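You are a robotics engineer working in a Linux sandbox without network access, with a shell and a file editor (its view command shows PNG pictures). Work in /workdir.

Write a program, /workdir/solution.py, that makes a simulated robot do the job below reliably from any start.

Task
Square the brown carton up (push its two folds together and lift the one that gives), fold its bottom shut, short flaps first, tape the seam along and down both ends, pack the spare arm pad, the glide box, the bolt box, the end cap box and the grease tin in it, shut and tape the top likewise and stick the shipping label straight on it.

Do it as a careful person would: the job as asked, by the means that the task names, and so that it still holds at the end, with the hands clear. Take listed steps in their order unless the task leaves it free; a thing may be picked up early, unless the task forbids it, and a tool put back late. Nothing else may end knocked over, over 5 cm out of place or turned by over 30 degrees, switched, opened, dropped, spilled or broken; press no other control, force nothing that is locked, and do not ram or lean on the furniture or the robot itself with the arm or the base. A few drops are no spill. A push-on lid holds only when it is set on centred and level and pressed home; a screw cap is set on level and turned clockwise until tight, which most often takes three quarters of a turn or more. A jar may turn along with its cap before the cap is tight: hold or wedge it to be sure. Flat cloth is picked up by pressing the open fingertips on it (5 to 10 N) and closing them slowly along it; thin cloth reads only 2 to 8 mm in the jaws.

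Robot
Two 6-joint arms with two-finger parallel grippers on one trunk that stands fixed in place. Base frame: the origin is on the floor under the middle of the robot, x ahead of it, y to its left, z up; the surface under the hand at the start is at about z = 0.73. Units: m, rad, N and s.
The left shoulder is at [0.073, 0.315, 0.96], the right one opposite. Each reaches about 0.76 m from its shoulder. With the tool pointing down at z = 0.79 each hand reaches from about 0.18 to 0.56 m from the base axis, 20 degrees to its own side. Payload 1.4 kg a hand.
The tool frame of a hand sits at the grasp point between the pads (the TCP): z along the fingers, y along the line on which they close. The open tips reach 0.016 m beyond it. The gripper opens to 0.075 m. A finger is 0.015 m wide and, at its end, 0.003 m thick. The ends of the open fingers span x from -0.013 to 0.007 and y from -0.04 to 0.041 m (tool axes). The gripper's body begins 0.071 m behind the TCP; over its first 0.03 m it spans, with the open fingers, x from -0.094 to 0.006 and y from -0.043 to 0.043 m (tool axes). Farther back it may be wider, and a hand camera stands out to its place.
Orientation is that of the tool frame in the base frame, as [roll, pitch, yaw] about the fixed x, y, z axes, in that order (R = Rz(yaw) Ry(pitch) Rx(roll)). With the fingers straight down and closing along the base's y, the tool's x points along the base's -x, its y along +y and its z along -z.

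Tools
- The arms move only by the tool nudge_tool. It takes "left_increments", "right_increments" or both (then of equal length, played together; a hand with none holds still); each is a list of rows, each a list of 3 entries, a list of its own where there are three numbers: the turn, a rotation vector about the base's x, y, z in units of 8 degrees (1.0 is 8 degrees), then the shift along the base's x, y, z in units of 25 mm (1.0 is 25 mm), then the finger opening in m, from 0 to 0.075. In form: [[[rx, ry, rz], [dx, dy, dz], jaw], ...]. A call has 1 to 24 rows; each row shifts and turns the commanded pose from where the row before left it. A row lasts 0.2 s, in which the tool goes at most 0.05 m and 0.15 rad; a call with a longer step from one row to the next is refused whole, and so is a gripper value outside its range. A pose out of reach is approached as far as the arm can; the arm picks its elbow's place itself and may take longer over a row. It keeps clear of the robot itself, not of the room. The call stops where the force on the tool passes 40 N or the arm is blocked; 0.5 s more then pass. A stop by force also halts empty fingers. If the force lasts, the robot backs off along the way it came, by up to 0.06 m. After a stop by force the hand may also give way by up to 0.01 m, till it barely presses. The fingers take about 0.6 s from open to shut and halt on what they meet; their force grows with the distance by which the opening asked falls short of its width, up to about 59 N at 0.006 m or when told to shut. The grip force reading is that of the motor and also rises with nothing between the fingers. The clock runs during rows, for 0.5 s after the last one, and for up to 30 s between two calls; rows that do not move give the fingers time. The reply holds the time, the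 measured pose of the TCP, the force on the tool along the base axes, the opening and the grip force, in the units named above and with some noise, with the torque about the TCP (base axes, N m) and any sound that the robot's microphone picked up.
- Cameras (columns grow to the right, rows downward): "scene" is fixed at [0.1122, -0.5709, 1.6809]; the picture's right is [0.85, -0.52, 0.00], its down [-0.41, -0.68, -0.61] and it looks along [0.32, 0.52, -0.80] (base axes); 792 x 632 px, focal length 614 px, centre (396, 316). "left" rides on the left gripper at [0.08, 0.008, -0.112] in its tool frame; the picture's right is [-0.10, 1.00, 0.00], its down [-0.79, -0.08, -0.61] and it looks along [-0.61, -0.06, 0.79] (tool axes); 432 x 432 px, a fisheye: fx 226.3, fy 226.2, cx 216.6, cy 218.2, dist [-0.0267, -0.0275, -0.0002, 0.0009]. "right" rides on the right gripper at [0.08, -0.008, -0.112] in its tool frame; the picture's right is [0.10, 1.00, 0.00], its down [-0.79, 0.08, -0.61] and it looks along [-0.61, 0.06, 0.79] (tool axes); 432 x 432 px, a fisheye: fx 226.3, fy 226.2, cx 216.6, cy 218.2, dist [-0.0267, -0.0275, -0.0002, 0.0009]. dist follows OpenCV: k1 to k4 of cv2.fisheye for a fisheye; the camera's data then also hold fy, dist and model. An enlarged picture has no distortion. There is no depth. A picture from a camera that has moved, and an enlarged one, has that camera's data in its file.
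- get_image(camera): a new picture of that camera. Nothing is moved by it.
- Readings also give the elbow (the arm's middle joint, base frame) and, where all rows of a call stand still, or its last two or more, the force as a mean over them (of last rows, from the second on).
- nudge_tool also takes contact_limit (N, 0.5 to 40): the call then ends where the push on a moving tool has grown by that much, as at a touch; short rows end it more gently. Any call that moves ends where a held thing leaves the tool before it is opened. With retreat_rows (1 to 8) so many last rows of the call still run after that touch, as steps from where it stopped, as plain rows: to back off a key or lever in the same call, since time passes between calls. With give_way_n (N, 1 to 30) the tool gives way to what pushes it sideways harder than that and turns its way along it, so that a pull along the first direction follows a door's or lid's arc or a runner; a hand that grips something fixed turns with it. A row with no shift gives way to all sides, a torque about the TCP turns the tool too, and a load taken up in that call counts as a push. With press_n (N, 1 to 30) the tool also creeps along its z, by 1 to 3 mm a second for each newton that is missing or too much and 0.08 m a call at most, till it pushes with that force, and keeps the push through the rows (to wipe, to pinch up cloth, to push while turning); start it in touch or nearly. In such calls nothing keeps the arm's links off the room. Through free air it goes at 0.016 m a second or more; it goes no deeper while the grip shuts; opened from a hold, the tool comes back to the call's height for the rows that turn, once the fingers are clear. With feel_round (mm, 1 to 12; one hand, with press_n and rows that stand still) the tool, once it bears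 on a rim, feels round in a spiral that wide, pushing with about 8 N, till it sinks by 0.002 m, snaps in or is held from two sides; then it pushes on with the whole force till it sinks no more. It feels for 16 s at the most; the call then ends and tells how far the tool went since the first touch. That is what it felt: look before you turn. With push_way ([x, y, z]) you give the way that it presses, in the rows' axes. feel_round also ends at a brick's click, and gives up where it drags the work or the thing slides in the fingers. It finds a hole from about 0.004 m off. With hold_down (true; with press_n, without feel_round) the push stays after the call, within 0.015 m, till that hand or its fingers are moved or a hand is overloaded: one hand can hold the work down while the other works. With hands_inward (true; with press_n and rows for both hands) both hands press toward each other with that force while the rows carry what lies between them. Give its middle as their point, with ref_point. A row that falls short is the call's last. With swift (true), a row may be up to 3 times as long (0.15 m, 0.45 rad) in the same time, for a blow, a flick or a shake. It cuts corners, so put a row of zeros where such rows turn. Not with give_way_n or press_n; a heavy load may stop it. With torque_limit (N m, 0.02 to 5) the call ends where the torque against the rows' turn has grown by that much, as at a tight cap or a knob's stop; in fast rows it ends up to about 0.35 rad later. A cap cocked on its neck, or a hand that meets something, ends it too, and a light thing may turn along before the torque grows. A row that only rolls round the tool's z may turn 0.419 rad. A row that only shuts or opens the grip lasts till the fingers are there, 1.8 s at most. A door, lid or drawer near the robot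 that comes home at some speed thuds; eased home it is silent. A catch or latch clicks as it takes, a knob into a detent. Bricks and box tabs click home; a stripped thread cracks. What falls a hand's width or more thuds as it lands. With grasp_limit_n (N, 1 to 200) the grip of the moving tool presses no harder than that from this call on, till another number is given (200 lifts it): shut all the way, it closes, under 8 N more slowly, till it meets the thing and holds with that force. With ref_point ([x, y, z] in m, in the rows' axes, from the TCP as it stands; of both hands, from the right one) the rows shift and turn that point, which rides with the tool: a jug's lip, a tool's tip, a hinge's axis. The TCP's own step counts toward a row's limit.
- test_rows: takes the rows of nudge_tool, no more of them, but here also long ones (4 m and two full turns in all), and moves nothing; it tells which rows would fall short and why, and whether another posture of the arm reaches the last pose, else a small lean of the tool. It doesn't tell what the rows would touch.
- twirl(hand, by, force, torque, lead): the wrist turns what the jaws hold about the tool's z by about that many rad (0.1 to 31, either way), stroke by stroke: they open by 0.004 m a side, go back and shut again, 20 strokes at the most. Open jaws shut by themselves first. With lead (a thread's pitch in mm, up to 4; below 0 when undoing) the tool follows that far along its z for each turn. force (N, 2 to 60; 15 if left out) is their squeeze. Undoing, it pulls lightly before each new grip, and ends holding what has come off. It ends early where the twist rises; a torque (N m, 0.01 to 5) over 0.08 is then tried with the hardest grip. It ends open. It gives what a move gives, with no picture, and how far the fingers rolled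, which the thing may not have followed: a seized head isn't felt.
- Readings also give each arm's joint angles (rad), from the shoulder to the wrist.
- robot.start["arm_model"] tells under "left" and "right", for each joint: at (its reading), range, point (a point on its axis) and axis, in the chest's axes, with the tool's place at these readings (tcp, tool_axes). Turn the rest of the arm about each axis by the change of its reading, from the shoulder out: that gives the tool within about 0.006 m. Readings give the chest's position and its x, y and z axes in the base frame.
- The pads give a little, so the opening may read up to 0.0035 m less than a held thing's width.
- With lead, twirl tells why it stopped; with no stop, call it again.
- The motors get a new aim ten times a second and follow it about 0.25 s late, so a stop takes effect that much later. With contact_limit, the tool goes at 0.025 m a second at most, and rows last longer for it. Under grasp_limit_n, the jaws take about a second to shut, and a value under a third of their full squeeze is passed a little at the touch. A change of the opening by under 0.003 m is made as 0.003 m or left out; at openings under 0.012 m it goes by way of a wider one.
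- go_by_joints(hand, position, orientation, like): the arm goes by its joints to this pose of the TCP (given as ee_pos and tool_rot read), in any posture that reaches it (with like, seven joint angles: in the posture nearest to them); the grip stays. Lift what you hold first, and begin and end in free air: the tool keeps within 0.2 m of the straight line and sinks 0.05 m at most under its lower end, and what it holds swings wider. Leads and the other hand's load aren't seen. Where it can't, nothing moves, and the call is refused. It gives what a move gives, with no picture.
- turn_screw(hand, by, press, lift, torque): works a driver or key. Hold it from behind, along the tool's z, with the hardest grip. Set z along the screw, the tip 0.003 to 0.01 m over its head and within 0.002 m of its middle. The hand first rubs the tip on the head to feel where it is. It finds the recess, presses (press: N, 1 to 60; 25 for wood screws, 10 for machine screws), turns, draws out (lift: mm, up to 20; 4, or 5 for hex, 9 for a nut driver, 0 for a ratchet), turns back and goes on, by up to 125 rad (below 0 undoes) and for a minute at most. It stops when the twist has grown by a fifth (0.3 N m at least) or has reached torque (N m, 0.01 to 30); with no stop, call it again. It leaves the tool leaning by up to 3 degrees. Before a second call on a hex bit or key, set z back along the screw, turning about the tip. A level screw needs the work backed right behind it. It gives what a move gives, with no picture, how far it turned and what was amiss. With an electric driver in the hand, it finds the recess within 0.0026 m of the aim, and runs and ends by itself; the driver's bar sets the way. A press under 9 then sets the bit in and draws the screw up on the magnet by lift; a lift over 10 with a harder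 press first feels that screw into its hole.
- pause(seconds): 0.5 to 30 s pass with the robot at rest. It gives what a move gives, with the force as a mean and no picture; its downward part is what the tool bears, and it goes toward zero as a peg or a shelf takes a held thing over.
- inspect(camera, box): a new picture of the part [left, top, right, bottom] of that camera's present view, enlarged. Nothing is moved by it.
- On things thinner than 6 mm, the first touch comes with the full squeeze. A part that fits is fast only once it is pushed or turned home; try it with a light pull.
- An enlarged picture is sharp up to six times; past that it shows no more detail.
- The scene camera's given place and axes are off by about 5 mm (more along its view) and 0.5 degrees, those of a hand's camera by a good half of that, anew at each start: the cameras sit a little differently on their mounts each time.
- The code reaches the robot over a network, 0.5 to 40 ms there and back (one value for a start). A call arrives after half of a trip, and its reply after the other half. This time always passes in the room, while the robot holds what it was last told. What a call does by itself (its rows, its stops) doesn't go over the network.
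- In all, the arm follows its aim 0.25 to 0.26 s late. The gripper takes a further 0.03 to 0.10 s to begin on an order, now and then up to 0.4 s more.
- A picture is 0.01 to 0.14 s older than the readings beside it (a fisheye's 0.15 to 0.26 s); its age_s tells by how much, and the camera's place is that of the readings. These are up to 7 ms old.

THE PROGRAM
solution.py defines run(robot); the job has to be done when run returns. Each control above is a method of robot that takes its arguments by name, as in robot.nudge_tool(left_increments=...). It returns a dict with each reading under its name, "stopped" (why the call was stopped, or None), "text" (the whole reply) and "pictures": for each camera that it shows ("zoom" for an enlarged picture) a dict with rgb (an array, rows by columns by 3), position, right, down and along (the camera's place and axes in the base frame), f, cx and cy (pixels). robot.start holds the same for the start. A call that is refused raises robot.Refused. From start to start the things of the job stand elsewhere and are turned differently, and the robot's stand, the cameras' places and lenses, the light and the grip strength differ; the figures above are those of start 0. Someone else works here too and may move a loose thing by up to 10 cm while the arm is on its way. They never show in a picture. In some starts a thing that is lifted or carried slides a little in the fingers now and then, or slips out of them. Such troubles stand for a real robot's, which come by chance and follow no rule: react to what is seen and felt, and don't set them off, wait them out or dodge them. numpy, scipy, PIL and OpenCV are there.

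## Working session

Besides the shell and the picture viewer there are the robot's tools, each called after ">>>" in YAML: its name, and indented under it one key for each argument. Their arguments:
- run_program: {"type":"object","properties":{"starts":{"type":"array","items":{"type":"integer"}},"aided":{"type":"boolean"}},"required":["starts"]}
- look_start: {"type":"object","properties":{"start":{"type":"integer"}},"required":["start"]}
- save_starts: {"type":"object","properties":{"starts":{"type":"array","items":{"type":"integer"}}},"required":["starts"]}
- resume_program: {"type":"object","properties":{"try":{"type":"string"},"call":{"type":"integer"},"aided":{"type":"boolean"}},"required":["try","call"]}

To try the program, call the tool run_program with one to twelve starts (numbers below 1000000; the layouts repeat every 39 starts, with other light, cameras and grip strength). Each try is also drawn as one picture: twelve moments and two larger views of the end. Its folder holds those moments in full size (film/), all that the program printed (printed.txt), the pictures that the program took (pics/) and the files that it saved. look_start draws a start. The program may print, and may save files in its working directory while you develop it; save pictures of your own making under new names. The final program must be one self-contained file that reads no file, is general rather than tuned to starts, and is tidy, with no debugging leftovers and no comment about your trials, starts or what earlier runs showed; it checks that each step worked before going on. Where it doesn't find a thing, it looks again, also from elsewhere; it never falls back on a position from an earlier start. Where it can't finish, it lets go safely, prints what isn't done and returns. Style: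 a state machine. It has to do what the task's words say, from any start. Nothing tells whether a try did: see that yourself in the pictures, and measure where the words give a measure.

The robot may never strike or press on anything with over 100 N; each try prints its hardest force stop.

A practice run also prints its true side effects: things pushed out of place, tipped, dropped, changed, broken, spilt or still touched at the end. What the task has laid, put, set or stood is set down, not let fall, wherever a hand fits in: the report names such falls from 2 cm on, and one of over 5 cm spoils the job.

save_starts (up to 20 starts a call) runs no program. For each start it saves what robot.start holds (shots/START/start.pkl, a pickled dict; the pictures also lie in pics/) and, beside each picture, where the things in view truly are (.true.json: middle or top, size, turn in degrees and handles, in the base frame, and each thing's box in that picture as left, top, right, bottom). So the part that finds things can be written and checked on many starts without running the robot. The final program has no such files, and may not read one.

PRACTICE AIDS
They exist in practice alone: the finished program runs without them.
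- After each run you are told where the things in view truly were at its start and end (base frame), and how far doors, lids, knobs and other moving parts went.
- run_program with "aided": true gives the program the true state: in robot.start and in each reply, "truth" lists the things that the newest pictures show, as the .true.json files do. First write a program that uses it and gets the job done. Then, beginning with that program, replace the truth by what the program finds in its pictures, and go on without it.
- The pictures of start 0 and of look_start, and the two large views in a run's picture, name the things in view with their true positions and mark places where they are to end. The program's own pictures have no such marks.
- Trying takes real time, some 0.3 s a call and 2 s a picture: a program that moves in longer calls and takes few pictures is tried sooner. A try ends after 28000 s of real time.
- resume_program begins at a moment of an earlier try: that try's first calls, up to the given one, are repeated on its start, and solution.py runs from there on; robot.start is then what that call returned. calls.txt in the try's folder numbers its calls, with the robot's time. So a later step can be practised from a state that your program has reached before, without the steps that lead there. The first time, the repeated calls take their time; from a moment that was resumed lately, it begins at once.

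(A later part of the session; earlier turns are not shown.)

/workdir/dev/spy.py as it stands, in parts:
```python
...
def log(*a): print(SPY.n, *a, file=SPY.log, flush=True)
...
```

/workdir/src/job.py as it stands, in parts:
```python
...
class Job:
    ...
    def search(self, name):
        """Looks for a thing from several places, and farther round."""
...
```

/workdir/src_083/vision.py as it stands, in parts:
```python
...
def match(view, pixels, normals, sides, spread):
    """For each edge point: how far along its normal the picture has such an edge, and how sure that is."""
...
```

View /workdir/view/m.png

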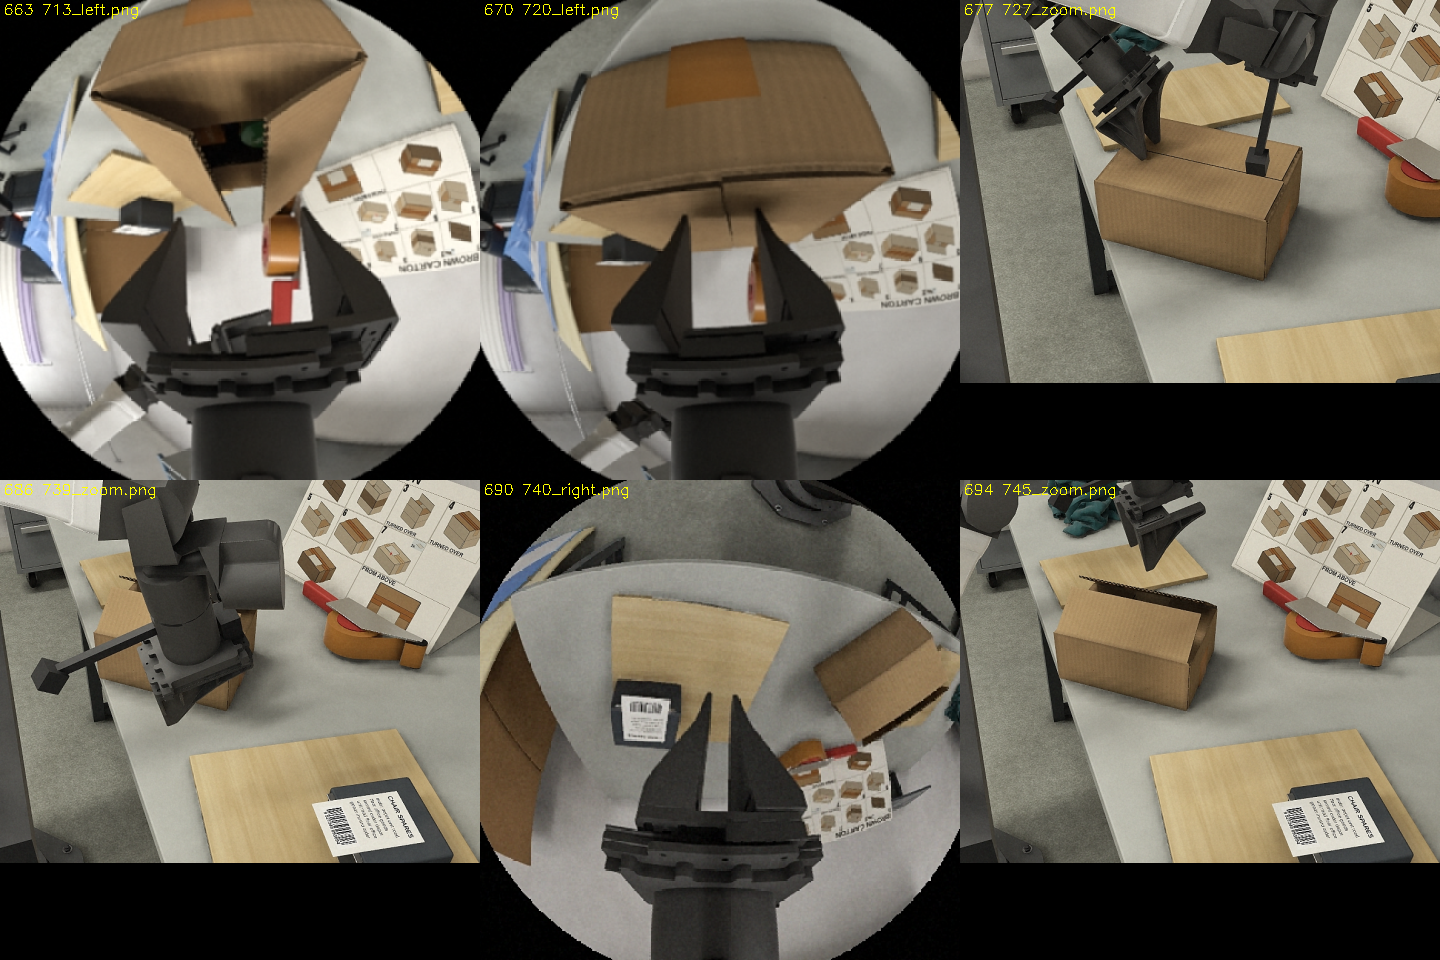

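```bash
cd /workdir && cat > dev/slides.py <<'EOF'
import re,glob,sys
import numpy as np
for f in sorted(sum((glob.glob('/workdir/runs/%s*/log.txt'%p) for p in sys.argv[1:]),[])):
    out=[];st='';n=0
    for l in open(f):
        m=re.match(r'(\d+) == (\w+)',l)
        if m: st=m.group(2)
        m=re.match(r'(\d+) held met \[(.*?)\] moved \[(.*?)\] turned \[(.*?)\] (\w+)',l)
        if m:
            n+=1; mv=np.array(m.group(3).split(),float); tn=np.array(m.group(4).split(),float)
            if np.abs(mv).max()>6 or np.abs(tn).max()>7.5: out.append('%s@%s %s mv%s t%.0f m%.2f'%(st,m.group(1),m.group(5),mv.round().astype(int),tn[1],max(map(float,m.group(2).split()))))
        if 'left the tool' in l and 'TROUBLE' in l: out.append('%s@%s OUT'%(st,l.split()[0]))
    print(f.split('/')[-2],n,' | '.join(out))
EOF
python3 dev/slides.py 07 08; cat src/shapes.py | sed -n 1,112p
```

```text
071_start19 0 
072_start19 0 
073_start19 7 tape@214 gun mv[ 2 -1  6] t1 m0.29 | tape@219 gun mv[ 1  0 -9] t-2 m0.35 | pack@366 spare mv[-1  1 -7] t-6 m0.45
073_start2 5 lay_gun@291 gun mv[ 1  0 -7] t-4 m0.27
073_start5 6 
074_start2 0 
075_start2 3 
076_start2 5 
077_start2 5 
078_start0 10 pack@385 OUT | pack@406 glide mv[-4  0  0] t8 m0.73 | pack@454 end mv[-8 -1  0] t2 m0.51
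078_start1 3 
078_start10 15 
078_start13 11 
078_start16 10 
078_start7 1 
079_start0 0 
079_start1 0 
079_start12 0 
079_start13 0 
079_start16 0 
079_start18 0 
079_start19 0 
079_start2 0 
079_start4 0 
079_start6 0 
079_start7 0 
079_start9 0 
080_start13 1 
080_start7 1 
081_start0 23 lay_gun@322 gun mv[ 0  0 -7] t-3 m0.40 | lay_gun@419 gun mv[ 4  0 -6] t-7 m0.40 | pack@571 end mv[-10   0   3] t-0 m0.71 | tape@717 gun mv[ 6 -1  4] t0 m0.72 | lay_gun@793 gun mv[ 0  0 -6] t-5 m0.41 | lay_gun@887 gun mv[ 0  0 -7] t-5 m0.39
081_start1 25 
081_start13 27 tape@737 gun mv[-1 -1 -9] t-6 m0.38
081_start18 19 
081_start2 31 
081_start7 1 
082_start1 4 
082_start13 4 
082_start18 4 
082_start2 4 
083_start12 1 
083_start15 11 lay_gun@329 gun mv[ 0 -1 -6] t-4 m0.47
083_start19 16 pack@389 spare mv[1 0 6] t-4 m0.54
083_start6 10 
083_start7 9 tape@235 gun mv[-3  0 15] t-12 m0.69 | pack@418 spare mv[ 5  0 -1] t24 m0.37 | pack@436 spare mv[ 0  0 -2] t22 m0.12
083_start9 15 
084_start7 0 
085_start11 10 
085_start12 10 
085_start14 11 tape@299 OUT
085_start17 15 lay_gun@304 gun mv[ 0  2 -6] t-5 m0.45
085_start3 11 
085_start4 9 tape@268 OUT | lay_gun@381 gun mv[ 1  1 -8] t-6 m0.41 | pack@450 spare mv[ 6  2 -5] t1 m0.74
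085_start5 15 
085_start8 12 tape@289 gun mv[-2  0 -8] t-0 m0.63 | tape@664 gun mv[-4 -1 23] t-10 m0.54 | tape@677 OUT


# ---------------------------------------------------------------- the things, as boxes and discs

TABLE, BOARD = 0.73, 0.012
LENGTH, WIDTH, CARD, FLAP, SLOT = 0.24, 0.17, 0.004, 0.086, 0.007
CREASES = (0.051, 0.047)
ROLLER, ROLLER_RADIUS = vec(0.1415, -0.0505, 0.002), 0.012
GREY, BROWN, WOOD, AMBER, RED, BLUE, GREEN, BLACK, WHITE = range(9)
LYING, ON_FLAPS, ON_BOTTOM = range(3)

Part = namedtuple('Part', 'pose half colour disc')


def box(pose, size, colour):
    return Part(pose, np.asarray(size, float) / 2, colour, False)


def disc(pose, diameter, height, colour):
    return Part(pose, vec(diameter, diameter, height) / 2, colour, True)


def placed(pose, parts):
    return [part._replace(pose=pose @ part.pose) for part in parts]


def level(x, y, yaw, z=TABLE):
    return frame(rot(yaw * Z), (x, y, z))


def heading(pose):
    return np.arctan2(pose[1, 0], pose[0, 0])


def slid(pose, x):
    """A pose shifted by x[:2] on the table and turned by x[2] about its own upright."""
    return shift(x[0], x[1], 0) @ turn(x[2] * Z, pose[:3, 3]) @ pose


# Each thing's frame lies under it, on what it stands on; the gun's lies in its middle, with x toward its nose.
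SHAPES = {
    'order board': [box(shift(0, 0, BOARD / 2), (0.34, 0.2, BOARD), WOOD)],
    'packing board': [box(shift(0, 0, BOARD / 2), (0.34, 0.28, BOARD), WOOD)],
    'spare arm pad': [box(shift(0, 0, 0.012), (0.158, 0.047, 0.023), BLACK)],
    'glide box': [box(shift(0, 0, 0.019), (0.075, 0.05, 0.038), BLUE)],
    'bolt box': [box(shift(0, 0, 0.015), (0.06, 0.04, 0.03), RED)],
    'end cap box': [box(shift(0, 0, 0.017), (0.055, 0.04, 0.034), AMBER)],
    'grease tin': [disc(shift(0, 0, 0.015), 0.052, 0.03, GREEN)],
    'feeder': [box(shift(0, 0, 0.037), (0.106, 0.119, 0.074), BLACK)],
    'label': [box(np.eye(4), (0.114, 0.076, 0.001), WHITE)],
    'gun': [disc(shift(0.036, 0.0095, 0.002), 0.107, 0.047, AMBER), disc(shift(0.036, 0.0095, 0.006), 0.072, 0.04, RED),
            box(shift(-0.089, -0.016, 0.001), (0.125, 0.02, 0.027), RED), disc(shift(ROLLER), 0.024, 0.047, AMBER),
            disc(shift(ROLLER + 0.001 * Z), 0.022, 0.05, BLACK),
            box(shift(0.1137, 0.0007, 0.002) @ turn(-49.6 * DEG * Z), (0.114, 0.001, 0.047), AMBER)],
}
GUN_HEIGHT, LABEL_ON_FEEDER = 0.029, shift(-0.031, 0, 0.075)
# The leaflet leans back from its lower edge. Its white is too like the table's grey, so it is found by its drawings.
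LEAFLET = placed(turn(-60 * DEG * Y), [box(shift(0.15, 0, -0.002), (0.3, 0.42, 0.004), WHITE)])
DRAWINGS = placed(turn(-60 * DEG * Y), [disc(shift(up, y, 0), 0.064, 0.001, BROWN) for up, row in (
    (0.225, (0.152, 0.052, -0.05, -0.15)), (0.134, (0.152, 0.052, -0.05)), (0.047, (0.104, -0.099))) for y in row])


def wall_frames(opening):
    """The frames of the front, left, back and right wall: x along the tube, y along the wall, z inward.

    They are given from the tube's middle, with y toward the left wall and z toward the back wall."""
    rise = WIDTH * vec(0, -np.cos(opening), np.sin(opening))
    corners = np.array([-LENGTH * Y - rise, LENGTH * Y - rise, LENGTH * Y + rise, -LENGTH * Y + rise]) / 2
    frames = []
    for a, b in zip(corners, np.roll(corners, -1, 0)):
        along = unit(b - a)
        inward = vec(0, -along[2], along[1])
        frames.append(frame(np.column_stack([X, along, inward]), (a + b) / 2 - inward * CARD / 2))
    return frames


class Carton(namedtuple('Carton', 'place stance opening flaps')):
    """The carton. Its place lies on the table, under the front wall when it lies and else under its middle, with y
    along the long walls. The flaps' angles are those of the end that faces the robot or faces up."""

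    def middle(self):
        if self.stance == LYING:
            return self.place @ shift(0, 0, CARD / 2) @ inv(wall_frames(self.opening)[0])
        height = CREASES[0] + (FLAP if self.stance == ON_FLAPS else CARD / 2)
        return self.place @ shift(0, 0, height) @ turn(np.pi / 2 * Y)

    def centre(self):
        """The standing carton's middle, with z up."""
        return raised(self.place, self.middle()[2, 3] - TABLE)

    def parts(self):
        parts, far_end = [], np.pi / 2 if self.stance == ON_BOTTOM else 0.0
        for i, wall in enumerate(wall_frames(self.opening)):
            span, crease = (LENGTH, WIDTH)[i % 2], CREASES[i % 2]
            parts.append(box(wall, (2 * crease, span, CARD), BROWN))
            for end, angle in ((-1, self.flaps[i]), (1, far_end)):
                hinge = wall @ shift(end * crease * X) @ turn(-end * angle * Y)
                parts.append(box(hinge @ shift(end * FLAP / 2 * X), (FLAP, span - SLOT, CARD), BROWN))
        return placed(self.middle(), parts)


def clearance(balls, parts):
    """The least gap between any of the balls and any of the parts."""
    if not parts:
        return 1.0
    poses, half = np.array([part.pose for part in parts]), np.array([part.half for part in parts])
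    local = np.einsum('pji,pbj->pbi', poses[:, :3, :3], balls[:, :3] - poses[:, None, :3, 3])
    beyond = np.abs(local) - half[:, None]
    discs = np.array([part.disc for part in parts])
    beyond[discs, :, 0] = np.hypot(local[discs, :, 0], local[discs, :, 1]) - half[discs, :1]
    beyond[discs, :, 1] = -1
    return (np.linalg.norm(np.maximum(beyond, 0), axis=2) + np.minimum(beyond.max(2), 0) - balls[:, 3]).min()
```

```bash
cd /workdir && X="haul" dev/g 085_start4 '.' 190 | awk '$1>=408 && $1<=570' | grep -v "^[0-9]* carton\|held met"| cut -c1-150; dev/pc 085_start4 480 3 518 519 526 536 539 540
```

```text
412 == fetch_board t=562
415 find met [0.77 0.81] order board at 0.494 0.306 0.727 -4 err 0.1 4.5 -3.5 mm -0.0 deg
415 find met [0.39 0.59] spare arm pad at 0.589 0.302 0.736 86 err 0.5 5.9 -6.6 mm -0.2 deg
415 find met [0.55] glide box at 0.382 0.354 0.742 -95 err -0.1 4.4 -0.3 mm -0.7 deg
415 find met [0.63] bolt box at 0.476 0.353 0.742 -95 err -0.7 4.3 -0.2 mm -0.8 deg
415 find met [0.72] end cap box at 0.375 0.260 0.742 -5 err -0.1 3.9 0.2 mm -1.0 deg
415 find met [0.70] grease tin at 0.479 0.256 0.741 -4 err -1.8 3.6 -0.8 mm -89.9 deg
435 == pack t=594
438 find met [0.35 0.35] spare arm pad at 0.593 0.304 0.736 87 err 3.8 7.8 -6.8 mm 0.5 deg
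439    down75 l dp [-1 5 -8] F [-0.8 -0.9 3.1] jaw 74.4
442    down75 l dp [1 2 3] F [-0. -0.3 -0.6] jaw 74.4
445    grip l dp [9 3 4] F [-0.2 -0.4 -1.8] jaw 50.4
458    set l dp [-1 -1 3] F [ 0.7 -0. -1.6] jaw 50.4
461 packed met 0.79 spare arm pad at 0.402 0.060 0.738 -36 err -1.4 2.3 0.6 mm -0.0 deg
462 == pack t=635
465 find met [0.68] glide box at 0.385 0.353 0.741 -94 err 2.9 2.8 -1.2 mm -0.5 deg
466    down75 l dp [-1 3 -9] F [-1.5 -1.5 8. ] jaw 75.2
469    down75 l dp [6 2 2] F [-0.3 -0.4 -0.3] jaw 75.2
472    grip l dp [6 1 3] F [ 0.2 0. -2.6] jaw 49.6
485    set l dp [0 0 2] F [ 0.2 -0.2 -0.9] jaw 49.6
488 packed met 0.83 glide box at 0.354 0.008 0.738 -34 err -1.2 1.4 1.6 mm 0.1 deg
489 == pack t=674
492 find met [0.41 0.48] bolt box at 0.480 0.350 0.740 -93 err 2.7 0.7 -1.6 mm 0.5 deg
493    down75 l dp [ 1 4 -6] F [-0. -1.4 -2.8] jaw 74.4
496    down75 l dp [8 0 3] F [-0.4 0.2 -0.6] jaw 74.4
498    grip l dp [-3 -2 -2] F [0.2 0.5 1.3] jaw 39.2
511    set l dp [-1 0 2] F [ 0.2 -0.1 -1.3] jaw 39.2
514 packed met 0.49 bolt box at 0.385 0.065 0.762 146 err -2.2 1.4 1.0 mm -0.2 deg
515 == pack t=714
518 find met [0.88] end cap box at 0.377 0.258 0.742 -4 err 1.6 2.2 -0.2 mm 0.0 deg
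519    down75 l dp [ 0 4 -7] F [-0.3 -0.9 3.7] jaw 75.2
522    down75 l dp [-2 1 10] F [ 1.1 -0.4 -7.4] jaw 75.2
525    grip l dp [ -5 -1 -19] F [-0.6 0.7 13.3] jaw 0.0
526    TROUBLE pack the jaws missed the end cap box T[0.369 0.036 0.782] b-123 tilt -0 open 88.1 bot 90/90/90/90 F [-1 1 13] [ 1 1 -6]
526 == recover t=733
534 == fetch_board t=743
537 find met [0.85 0.85] order board at 0.493 0.305 0.728 -4 err -0.5 2.7 -1.9 mm 0.0 deg
537 find met [0.12 0.74] end cap box at 0.418 0.292 0.746 -13 err -1.0 -0.8 1.3 mm -1.7 deg
537 find met [0.88] grease tin at 0.480 0.255 0.741 -4 err -1.3 2.3 -1.3 mm -89.8 deg
538 == pack t=748
541 find met [0.46] end cap box at 0.421 0.292 0.746 -11 err 1.6 -0.5 1.3 mm 0.0 deg
542    down75 l dp [ 1 1 -9] F [-0.2 -0.2 3. ] jaw 74.8
545    down75 l dp [-1 0 0] F [ 0.1 0. -0. ] jaw 74.8
546    grip l dp [-1 0 -2] F [ 0. -0.1 0.9] jaw 33.2
547    TROUBLE pack the jaws missed the end cap box T[0.369 0.036 0.782] b-123 tilt -0 open 88.1 bot 90/90/90/90 F [0 0 1] [0 0 0]
547 == recover t=761
555 == fetch_board t=770
558 find met [0.87 0.87] order board at 0.493 0.304 0.728 -4 err -0.6 2.5 -1.8 mm 0.0 deg
558 find met [0.75] end cap box at 0.417 0.290 0.746 -12 err -1.5 -1.0 1.5 mm -0.7 deg
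558 find met [0.88] grease tin at 0.480 0.255 0.740 -4 err -1.4 2.3 -1.6 mm -89.8 deg
559 == pack t=775
562 find met [0.48] end cap box at 0.420 0.290 0.746 -11 err 0.7 -1.0 1.4 mm -0.0 deg
563    down75 l dp [ 0 4 -7] F [ 0.1 -0.9 2.3] jaw 75.2
566    down75 l dp [1 0 0] F [-0.1 -0. 0.1] jaw 75.2
569    grip l dp [-1 0 -1] F [ 0.1 -0.1 0.5] jaw 33.2
570    TROUBLE pack the jaws missed the end cap box T[0.369 0.036 0.782] b-123 tilt -0 open 88.1 bot 90/90/90/90 F [0 0 0] [0 0 2]
570 == recover t=790
```

View /workdir/view/m.png

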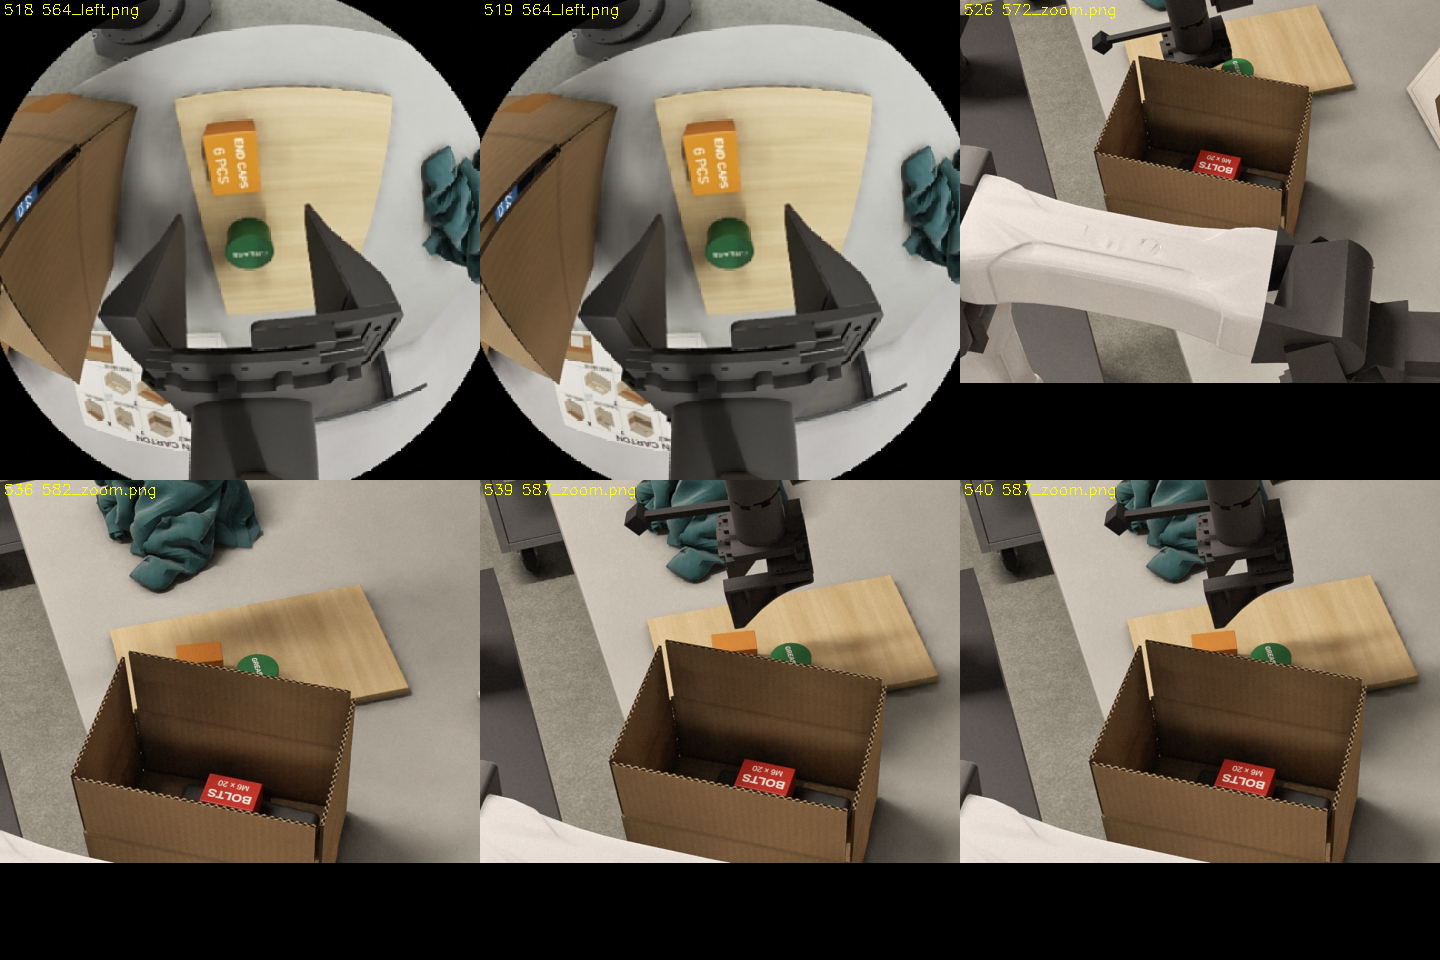

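```bash
cd /workdir && X="haul" dev/g 085_start3 '.' 175 | awk '($1>=270 && $1<=300) || ($1>=440 && $1<=560)' | cut -c1-175
```

```text
270   roll to [-2 67] off [ 0 -2 -7] steer [9 9 0] F [ 0.6 0.9 -8.6] extra 0.75 heard 
275 held met [0.51] moved [-0. -0.1 0.2] turned [ 0. -0.5 -0.2] gun at 0.456 -0.021 1.075 -31 err 1.5 -0.1 -2.8 mm -5.6 deg
275 carton met [0.58] at 0.430 -0.008 62 open 88 flaps 91/90/91/90 err [0.3 0.5 0.8] -0.1 tilt 0 open 88.0 bot 90/95/90/92
278    ! nudge_tool {'heard': 'rip'}
278   roll to [8 67] off [ 0 11 -6] steer [ 9 10 0] F [ 0.4 0.2 -8. ] extra 0.00 heard rip
279    ! nudge_tool {'heard': 'rip'}
279   roll to [18 67] off [ 0 4 -6] steer [9 5 0] F [ 0.3 0.3 -7.8] extra 0.01 heard rip
280   roll to [28 67] off [-1 0 -6] steer [9 3 0] F [-0.4 0.6 -7.1] extra 0.12 heard 
281   roll to [38 67] off [-2 1 -7] steer [9 3 0] F [-1. 0.8 -6.8] extra 0.59 heard 
282    ! nudge_tool {'heard': 'rip'}
282   roll to [48 67] off [-1 -2 -7] steer [10 2 0] F [-1.7 1.3 -6.5] extra 1.21 heard rip
283   roll to [58 67] off [-1 0 -7] steer [10 3 0] F [-1.3 1. -7.9] extra 1.97 heard 
284    ! nudge_tool {'heard': 'rip'}
284   roll to [68 67] off [-2 0 -7] steer [11 3 0] F [-1.8 1.4 -6.8] extra 2.01 heard rip
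285   roll to [78 67] off [ 5 -6 -8] steer [12 3 0] F [-2.7 2.3 -7.3] extra 2.59 heard 
286    ! nudge_tool {'heard': 'rip'}
286   roll to [88 67] off [ 4 -4 -8] steer [9 6 0] F [-3.4 2.8 -7.4] extra 2.96 heard rip
287   roll to [98 67] off [ 2 -1 -9] steer [7 8 0] F [-3.4 2.9 -7.8] extra 3.27 heard 
288    ! nudge_tool {'heard': 'rip'}
288   roll to [108 67] off [ 1 -1 -9] steer [6 9 0] F [-2.9 2.6 -8.6] extra 3.37 heard rip
289   roll to [108 69] off [ 2 1 -6] steer [6 9 0] F [-2.1 1.8 1.3] extra 0.00 heard 
290   roll to [130 70] off [ 5 9 -4] steer [5 9 3] F [-1.9 1.3 1.9] extra 0.00 heard 
291   roll to [141 57] off [-1 2 -6] steer [2 4 5] F [-2.1 1.9 2.6] extra 0.00 heard 
292   roll to [141 41] off [ 0 0 -2] steer [2 3 8] F [-2.4 2.1 2.6] extra 0.00 heard 
293   roll to [139 41] off [1 1 1] steer [2 3 9] F [-1.6 1.2 1.5] extra 0.00 heard 
294   roll to [136 41] off [ -1 -11 13] steer [2 2 8] F [-2.5 -0. 1.2] extra 0.00 heard 
295   roll to [136 41] off [ 1 -17 16] steer [3 0 2] F [-1.3 -4.2 -1.3] extra 0.00 heard 
296   roll to [136 33] off [ 8 -16 23] steer [ 2 0 -6] F [-1.1 -6.2 -4.2] extra 0.88 heard 
297   roll to [136 25] off [ 15 -16 31] steer [ -2 0 -18] F [-1.3 -6.3 -6.5] extra 0.78 heard 
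298    TROUBLE tape the roller left the seam T[0.430 -0.008 0.866] b62 tilt 0 open 88.0 bot 90/95/90/92 F [ -4 2 -16] [ 5 -4 -6]
298 == recover t=423
443 carton met [0.23 0.21 0.46 0.44] at 0.394 -0.017 64 open 88 flaps 0/0/0/-0 err [-3.9 -0. 0.7] 0.0 tilt 0 open 88.0 bot 90/91/90/92 top 13/-1/3/0
443 carton met [0.56] at 0.398 -0.018 64 open 92 flaps 1/-0/1/-1 err [ 0.2 -1.6 0.7] -0.1 tilt 0 open 88.0 bot 90/91/90/92 top 13/-1/3/0
443 == fetch_board t=607
446 find met [0.48 0.47] order board at 0.560 0.336 0.730 -1 err -0.1 3.6 -0.2 mm -1.1 deg
446 find met [0.49] spare arm pad at 0.653 0.334 0.742 90 err -1.5 2.2 -0.7 mm -0.1 deg
446 find met [0.54] glide box at 0.440 0.379 0.742 -92 err -4.7 6.1 -0.4 mm -1.8 deg
446 find met [0.60] bolt box at 0.539 0.377 0.742 90 err -1.4 0.3 -0.1 mm 0.0 deg
446 find met [0.88] end cap box at 0.440 0.284 0.742 -2 err -4.9 6.7 -0.2 mm -1.9 deg
446 find met [0.77] grease tin at 0.542 0.290 0.742 -1 err -7.5 8.4 -0.2 mm 88.9 deg
450 carton met [0.62] at 0.397 -0.018 65 open 92 flaps 2/-0/2/-1 err [-0.8 -1. 0.7] 0.5 tilt -0 open 88.0 bot 90/91/90/90 top 13/-1/3/0
464 carton met [0.61] at 0.376 0.039 51 open 92 flaps 1/-0/1/-2 err [-0.3 -0.1 0.6] -0.3 tilt -0 open 88.0 bot 90/91/90/90 top 13/-1/3/0
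468 find met [0.47 0.55] order board at 0.557 0.337 0.727 0 err -2.7 4.8 -3.4 mm 0.7 deg
468 find met [0.33 0.74] spare arm pad at 0.658 0.337 0.732 90 err 3.3 5.2 -10.8 mm 0.5 deg
468 find met [0.67] glide box at 0.444 0.374 0.742 -90 err -1.2 0.9 0.3 mm 0.7 deg
468 find met [0.46] bolt box at 0.536 0.381 0.742 91 err -3.7 3.4 -0.0 mm 1.0 deg
468 find met [0.45] end cap box at 0.443 0.281 0.742 0 err -1.1 3.7 -0.4 mm 0.6 deg
468 find met [0.59] grease tin at 0.548 0.287 0.741 0 err -1.3 4.9 -0.6 mm -89.2 deg
482 find met [0.70 0.70] order board at 0.463 0.328 0.731 -1 err -2.0 -0.5 0.5 mm 0.1 deg
482 find met [0.62] glide box at 0.342 0.372 0.742 -94 err -1.2 0.7 -0.1 mm 0.3 deg
482 find met [0.75] bolt box at 0.444 0.373 0.741 88 err -1.8 -0.3 -0.9 mm -0.2 deg
482 find met [0.66] end cap box at 0.347 0.276 0.742 -1 err -1.9 -0.0 0.0 mm 0.1 deg
482 find met [0.68] grease tin at 0.452 0.278 0.741 -1 err -1.7 -0.4 -1.3 mm -89.9 deg
482 == pack t=660
485 find met [0.19 0.69] spare arm pad at 0.560 0.326 0.738 89 err 0.1 -0.2 -4.9 mm 0.1 deg
489 find met [0.80] spare arm pad at 0.559 0.323 0.739 88 err -0.6 -2.6 -3.9 mm -0.3 deg
490    down75 l dp [0 1 1] F [ 0.2 -0.1 -0.6] jaw 74.8
493    down75 l dp [0 0 2] F [-0.2 -0. 0.1] jaw 74.8
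496    grip l dp [ 1 0 -2] F [ 0.2 0.1 -0.4] jaw 49.8
501 held met [0.80] moved [1.5 0. 0.2] turned [-0. 0.8 -0.2] spare arm pad at 0.412 0.052 0.943 141 err 2.5 0.7 -2.2 mm 0.3 deg
501 carton met [0.62] at 0.375 0.038 51 open 92 flaps 1/-0/1/-1 err [-0.9 -1.3 0.8] 0.3 tilt 0 open 88.0 bot 90/91/90/90 top 13/-1/3/0
509    set l dp [1 0 4] F [ 0.2 -0.2 -1.5] jaw 49.8
512 packed met 0.56 spare arm pad at 0.414 0.056 0.738 141 err 1.6 1.6 0.6 mm 0.8 deg
513 == pack t=707
516 find met [0.82] glide box at 0.344 0.375 0.741 -93 err 0.5 3.8 -0.9 mm 1.0 deg
517    down75 l dp [-2 0 -1] F [ 0.2 -0. 0.3] jaw 74.8
519    down75 l dp [-1 0 1] F [ 0.4 -0.1 -1.6] jaw 74.8
521    grip l dp [ 1 1 -1] F [-0.2 -0.3 0.8] jaw 49.6
526 held met [0.68] moved [1.6 0.3 1.3] turned [-0.1 -0.1 0.2] glide box at 0.357 0.007 0.932 141 err 2.7 1.6 0.3 mm 1.1 deg
526 carton met [0.60] at 0.378 0.042 52 open 92 flaps 2/-0/0/-1 err [-0.8 -0.6 0.9] 0.5 tilt 0 open 88.0 bot 90/90/90/90 top 13/-1/2/0
534    set l dp [-1 3 14] F [ 0.9 -1.2 -6.3] jaw 49.6
537 packed met 0.00 glide box at 0.362 0.011 0.738 142 err 33.5 28.3 -4.0 mm -1.1 deg
539    TROUBLE pack can't see the glide box in the carton T[0.353 0.011 0.782] b-128 tilt 0 open 88.0 bot 90/90/90/90 top 21/-1/2/0 F [1 0 4] [ 1 1 -3]
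539 == recover t=746
547 carton met [0.70] at 0.352 0.014 52 open 92 flaps 20/1/4/-1 err [-0.6 3.3 1. ] 0.1 tilt -0 open 88.0 bot 90/90/90/90 top 21/-1/2/0
547 == fetch_board t=757
550 find met [0.79 0.70] order board at 0.463 0.330 0.729 -1 err -1.3 1.4 -0.8 mm 0.0 deg
550 find met [0.14 0.00] glide box at 0.361 0.011 0.738 141 err 32.6 29.0 -4.0 mm -1.3 deg
550 find met [0.78] bolt box at 0.444 0.375 0.741 88 err -2.2 1.7 -1.0 mm -1.0 deg
550 find met [0.85] end cap box at 0.347 0.277 0.742 -1 err -1.2 0.6 -0.2 mm -0.1 deg
550 find met [0.79] grease tin at 0.451 0.281 0.741 -1 err -2.5 2.0 -1.5 mm -90.0 deg
554 carton met [0.59] at 0.352 0.012 52 open 92 flaps 20/1/2/-2 err [-0.6 1.4 0.5] -0.0 tilt 0 open 88.0 bot 90/90/90/90 top 21/-1/2/0
```

```bash
cd /workdir && for s in 085_start{8,12,14} 081_start{13,7}; do echo == $s; awk '/== squeeze/{f=1} /== square_up/{f=0} f' runs/$s/log.txt | grep -E "clamp|nearer|upright|TROUB" | sed -E 's/ T\[.*\] b-?[0-9]+ / /; s/bot .* F/F/' | cut -c1-130; done | head -90
```

```text
== 085_start8
75 clamp left [-31. 126.9 -2.3] right [ -26.5 -287.2 9.4] floor -0.20 over 9.56 span 414.14
77    f4 nearer 2.4 tilt -0 open 2.0 F [ 0 -4 -4] [-1 4 2]
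79    f7 nearer 3.6 tilt -0 open 2.0 F [ 0 -7 -3] [0 7 2]
81    f7 nearer 3.9 tilt -3 open 2.0 F [ 0 -7 -4] [0 7 1]
83    f10 nearer 4.4 tilt -3 open 2.0 F [ 0 -10 -4] [ 0 10 0]
85    f13 nearer 5.1 tilt -4 open 2.0 F [ -1 -13 -4] [ 0 13 -1]
87    f16 nearer 5.8 tilt -4 open 2.0 F [ -1 -16 -4] [ 1 17 -1]
89    f20 nearer 6.1 tilt -4 open 2.0 F [ -1 -19 -4] [ 1 20 -1]
93    gave nearer 4.2 tilt -13 open 2.0 F [ 0 -7 -4] [ 0 10 -2]
100    TROUBLE squeeze the carton didn't give tilt 0 open 2.0 F [0 0 1] [0 0 2]
122 clamp left [-30.4 126.7 -2.4] right [ -31.2 -287.9 9.5] floor -0.23 over 9.75 span 414.54
124    f4 nearer 2.5 tilt 0 open 2.0 F [ 0 -4 -4] [1 4 1]
126    f7 nearer 3.6 tilt 0 open 2.0 F [ 0 -7 -4] [1 7 1]
128    f7 nearer 4.0 tilt -3 open 2.0 F [ 0 -7 -4] [1 7 2]
130    f10 nearer 5.1 tilt -3 open 2.0 F [ 0 -10 -4] [ 1 10 1]
132    f13 nearer 5.1 tilt -3 open 2.0 F [ -1 -13 -4] [ 1 13 1]
134    f16 nearer 7.3 tilt -0 open 10.0 F [ -1 -16 -4] [ 1 16 0]
136    f19 nearer 7.8 tilt 0 open 10.8 F [ -1 -19 -4] [ 1 19 0]
138    f23 nearer 8.2 tilt 0 open 11.0 F [ -1 -22 -4] [ 1 23 -1]
142    gave nearer 20.4 tilt 0 open 34.7 F [ 0 -7 -5] [0 7 0]
145    upright tilt -0 open 84.3 F [ 0 -2 -5] [ 0 2 -2]
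== 085_start12
90 clamp left [-33.7 130.8 -2. ] right [ -34.1 -282. 6.1] floor -2.63 over 8.70 span 412.78
92 clamp left [-34.1 130.3 -1.9] right [ -32.1 -282. 7.8] floor -2.63 over 10.44 span 412.24
94    f4 nearer 2.0 tilt -0 open 2.0 F [ 0 -5 -5] [0 4 1]
96    f7 nearer 2.6 tilt -0 open 2.0 F [ 0 -8 -5] [0 7 1]
98    f7 nearer 2.5 tilt -4 open 2.0 F [ 0 -8 -5] [0 7 0]
100    f10 nearer 3.1 tilt -4 open 2.0 F [ 0 -11 -6] [ 0 10 0]
102    f13 nearer 3.6 tilt -4 open 2.0 F [ 0 -14 -6] [ 0 13 -1]
104    f16 nearer 4.4 tilt -4 open 2.0 F [ 0 -18 -6] [ 0 16 -1]
106    f20 nearer 4.4 tilt -4 open 2.0 F [ 0 -21 -7] [ 1 20 -1]
110    gave nearer 3.2 tilt -13 open 2.0 F [ 1 -8 -7] [ 0 10 -2]
117    TROUBLE squeeze the carton didn't give tilt 0 open 2.0 F [ 0 0 -1] [0 0 1]
140 clamp left [-30.1 125.9 -1.1] right [ -36.5 -287. 3.6] floor -2.43 over 6.03 span 412.92
142 clamp left [-30.1 125.8 -1.3] right [ -38.1 -287.5 6.5] floor -2.43 over 8.94 span 413.36
144 clamp left [-30.4 126.2 -1.6] right [ -36.7 -287.5 8.1] floor -2.43 over 10.56 span 413.68
146    f4 nearer 2.4 tilt 0 open 2.0 F [-1 -3 -3] [1 4 2]
148    f7 nearer 3.7 tilt 0 open 2.0 F [-1 -6 -4] [1 7 2]
150    f7 nearer 4.2 tilt -3 open 2.0 F [-1 -6 -4] [0 7 2]
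152    f10 nearer 4.6 tilt -3 open 2.0 F [-1 -9 -4] [ 1 10 1]
154    f13 nearer 4.7 tilt -3 open 2.0 F [ -1 -13 -4] [ 1 13 1]
156    f16 nearer 6.6 tilt 0 open 10.2 F [ -1 -16 -4] [ 1 16 1]
158    f19 nearer 6.5 tilt 0 open 10.3 F [ -2 -19 -4] [ 1 19 1]
160    f23 nearer 7.6 tilt 0 open 11.2 F [ -2 -22 -4] [ 2 22 0]
164    gave nearer 20.0 tilt -0 open 34.4 F [ 0 -7 -4] [0 7 0]
167    upright tilt -1 open 84.8 F [ 0 -2 -4] [ 0 2 -1]
169    TROUBLE squeeze stopped in row 3 (right hand): the force on the tool passed its limit at 40 N (the readings are from after 
== 085_start14
76 clamp left [-31.4 131.4 -0.9] right [ -33.8 -282.7 6.8] floor -1.75 over 8.53 span 414.09
78 clamp left [-31.4 131.4 -1. ] right [ -35.2 -282.6 8. ] floor -1.75 over 9.79 span 414.05
80    f4 nearer 3.1 tilt -0 open 2.0 F [ 0 -4 -3] [0 4 1]
82    f7 nearer 4.3 tilt -0 open 2.0 F [ 0 -7 -3] [0 7 1]
84    f7 nearer 4.2 tilt -3 open 2.0 F [ 0 -7 -4] [0 7 1]
86    f10 nearer 4.8 tilt -3 open 2.0 F [ 1 -10 -4] [ 0 10 0]
88    f13 nearer 5.3 tilt -3 open 2.0 F [ 1 -13 -4] [ 0 13 0]
90    f16 nearer 6.0 tilt -4 open 2.0 F [ 1 -16 -4] [ 0 17 -1]
92    f20 nearer 6.5 tilt -4 open 2.0 F [ 1 -20 -4] [ 0 20 -1]
96    gave nearer 4.8 tilt -12 open 2.0 F [ 0 -7 -4] [ 0 10 -1]
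103    TROUBLE squeeze the carton didn't give tilt 0 open 2.0 F [ 0 0 -1] [1 0 2]
138 clamp left [-33.6 130.9 -1. ] right [ -38. -282.4 2.6] floor -1.19 over 3.83 span 413.24
140 clamp left [-33.6 130.8 -1. ] right [ -38.4 -282.9 8.1] floor -1.19 over 9.25 span 413.75
142 clamp left [-33.7 130.8 -1.1] right [ -34.2 -283. 11.9] floor -1.19 over 13.10 span 413.79
144 clamp left [-33.7 130.8 -1.1] right [ -35.3 -283. 8.4] floor -1.19 over 9.59 span 413.75
146    f4 nearer 3.1 tilt 0 open 2.0 F [ 1 -3 -3] [0 4 0]
148    f7 nearer 4.0 tilt 0 open 2.0 F [ 1 -7 -4] [0 7 1]
150    f7 nearer 4.1 tilt -3 open 2.0 F [ 1 -7 -4] [-1 7 1]
152    f10 nearer 4.5 tilt -3 open 2.0 F [ 1 -10 -4] [-1 10 0]
154    f13 nearer 5.3 tilt -3 open 2.0 F [ 1 -13 -4] [-1 13 0]
156    f16 nearer 7.4 tilt 0 open 10.6 F [ 2 -16 -4] [-1 16 0]
158    f19 nearer 7.9 tilt 0 open 11.8 F [ 2 -19 -4] [-2 19 -1]
160    f23 nearer 8.7 tilt 0 open 12.6 F [ 2 -23 -5] [-2 22 -1]
164    gave nearer 19.5 tilt -0 open 33.4 F [ 1 -7 -4] [-1 7 0]
167    upright tilt 0 open 85.3 F [ 1 -2 -5] [ 0 2 -1]
== 081_start13
72 clamp left [-35.6 132. -1.8] right [ -33.1 -282.2 4.3] floor -0.41 over 4.67 span 414.23
74 clamp left [-35.6 131.9 -1.9] right [ -33.4 -282.5 8.2] floor -0.41 over 8.58 span 414.37
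76    f4 nearer 2.8 tilt 0 open 2.0 F [ 1 -3 -3] [0 4 1]
78    f7 nearer 3.9 tilt 0 open 2.0 F [ 0 -7 -3] [0 7 1]
80    f7 nearer 3.9 tilt -3 open 2.0 F [ 0 -7 -3] [1 7 1]
82    f10 nearer 4.6 tilt -3 open 2.0 F [ 0 -9 -3] [ 0 10 0]
84    f13 nearer 5.5 tilt -3 open 2.0 F [ 0 -13 -4] [ 1 13 0]
86    f17 nearer 6.1 tilt -3 open 2.0 F [ 0 -16 -4] [ 1 17 0]
90    gave nearer 4.2 tilt -12 open 2.0 F [ 1 -7 -4] [ 0 10 -1]
97    TROUBLE squeeze the carton didn't give tilt -0 open 2.0 F [-1 0 0] [0 0 3]
120 clamp left [-35.4 127.9 -1.5] right [ -33.1 -285.5 3.7] floor -0.94 over 4.63 span 413.45
122 clamp left [-35.4 128. -1.5] right [ -32. -285.8 9. ] floor -0.94 over 9.99 span 413.72
124    f4 nearer 2.5 tilt 0 open 2.0 F [ 0 -4 -4] [0 4 0]
126    f7 nearer 3.8 tilt 0 open 2.0 F [ 0 -7 -4] [1 7 0]
128    f7 nearer 4.2 tilt -3 open 2.0 F [ 0 -7 -4] [1 7 1]
```

```bash
cd /workdir && cat > dev/far.py <<'EOF'
import re,glob,sys
for f in sorted(sum((glob.glob('/workdir/runs/%s*/log.txt'%p) for p in sys.argv[1:]),[])):
    L=[l for l in open(f)]; hd=''
    for i,l in enumerate(L):
        m=re.search(r'carton met.* at ([\d.]+) ([-\d.]+) (\d+)',l)
        if m: hd=m.group(2)+' '+m.group(3)
        if 'roll to [139 41]' in l:
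            R=[re.search(r'to \[(.*?)\] off \[(.*?)\].*heard (.*)',x) for x in L[i:i+30] if ' roll to' in x][:8]
            print(f.split('/')[-2][:11].ljust(11),hd.ljust(10),' '.join('%s,%s%s'%(*r.group(2).split()[1:],r.group(3)[:1]) for r in R))
EOF
python3 dev/far.py 082 083 085
```

```text
082_start1  -0.015 56  1,1 -6,5 -8,1r -9,4 -9,2r -9,1 -9,0r -9,0
082_start13 -0.048 49  1,1 -12,5 -14,3r -14,2r -15,5 -14,1 -14,1 -21,1
082_start18 -0.042 53  0,2 -6,4r -8,3 -9,2r -9,3 -9,2 -9,0r -9,1
082_start2  -0.044 54  1,1 -7,7 -10,5r -10,-3r -10,-1 -10,0 -10,1r -10,1
083_start15 0.035 61   0,0 -14,7 -15,5r -16,6 -16,3r -16,0 -16,2r -15,1
083_start19 0.031 66   1,1 -9,8 -11,5r -11,1r -12,1 -12,0 -12,0r -12,1
083_start19 0.041 61   0,3 -8,4 -10,2r -11,1r -10,2 -10,2 -10,2r -10,1s
083_start6  0.039 64   1,0 -7,4r -8,4 -9,4 -9,4r -9,2 -9,0r -9,1
083_start7  -0.043 53  1,0 -7,6 -9,5r -9,3 -9,5r -9,1 -9,2r -8,1
083_start9  0.046 62   0,1 -9,7 -10,2r -11,3 -11,4r -11,2 -11,0r -11,0
083_start9  0.013 58   1,2 -8,5 -11,2r -11,3 -11,2r -10,1 -10,1r -10,0s
085_start11 -0.041 53  0,2 -2,1r -4,2 -4,4 -4,5r -3,1 -3,1r -3,1
085_start12 -0.036 56  0,2 -5,5 -7,1r -7,4 -7,1r -7,2 -8,-1r -8,1
085_start14 -0.012 53  3,2 -7,4 -9,1r -9,6 -9,2r -9,3 -9,1r -8,1
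085_start17 0.017 64   1,0 -6,4 -8,2r -14,5 -15,2r -15,2 -23,0r -35,-1
085_start17 -0.015 56  0,1 -6,4 -9,3r -10,4 -10,3r -9,0 -10,0r -10,1s
085_start3  -0.008 62  1,1 -11,13 -17,16 -16,23 -16,31 0,-2 5,-2r 5,4r
085_start3  -0.008 62  0,1 -9,7 -11,3r -11,5 -11,1r -11,0 -11,1r -11,1
085_start4  -0.032 53  -1,-1 -7,2 -10,3r -10,6 -10,4r -10,3 -10,2r -17,-3
085_start5  -0.034 54  1,2 -10,9 -13,3r -13,3 -13,2r -13,0 -13,0r -13,0
085_start5  -0.048 49  0,1 -8,3 -11,3r -11,5 -11,3r -11,2 -10,0r -10,-2s
085_start8  -0.047 53  2,2 -7,8 -9,4r -9,0r -9,1 -9,1 -9,0r -14,-1
```

```bash
cd /workdir && sed -n '165,170p' runs/085_start12/calls.txt | cut -c1-900; dev/pc 085_start12 480 3 164 167 169; cat dev/t30.py | head -30
```

```text
165 205.4 s nudge_tool
166 209.2 s nudge_tool
167 209.2 s inspect
168 210.2 s nudge_tool
169 210.2 s inspect
170 211.1 s nudge_tool
exec(open('/workdir/dev/lab.py').read())
np.set_printoptions(precision=3,suppress=True,linewidth=200)
def job_at(run,state):
    st=pickle.load(open(f'/workdir/runs/{run}/marks.pkl','rb'))[state]; j=Job(Fake(int(run.split('start')[1])%39))
    j.__dict__.update(st['job']); j.eyes.__dict__.update(st['eyes']); j.eyes.carton=Carton(*st['carton']); j.eyes.leaflet=[Part(*p) for p in st['leaflet']]
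    for h in HANDS: j.arms[h].__dict__.update(st['arms'][h]); j.arms[h].held=st['held'][h] and Held(*st['held'][h])
    j.arms.reply=st['reply']; return j
if __name__=='__main__':
  for run in ('081_start7','081_start0','081_start1','081_start2','081_start13','081_start18'):
    j=job_at(run,'stand_up'); c=j.eyes.carton; print(run,c.place[:2,3],heading(c.place)/DEG,c.opening/DEG)
    for h in HANDS:
        a=j.arms[h]
        for T in (raised(pinch(h,c.middle(),c.opening,26,-0.018),0.04),pinch(h,c.middle(),c.opening,26,-0.008),pinch(h,c.middle(),c.opening,26)):
            q,m=a.angles(T); B=a.balls(q,0.04); g=[clearance(B[i:i+1],TRUNK) for i in range(UPPER_BALLS,len(B))]; i=int(np.argmin(g))+UPPER_BALLS
            print('  ',h,'m %.2f'%m,q,'gap %.0f'%(min(g)*1000),i,B[i],'self %.0f'%(1000*ball_gap(B[:UPPER_BALLS],B[ARM_BALLS:])))
```

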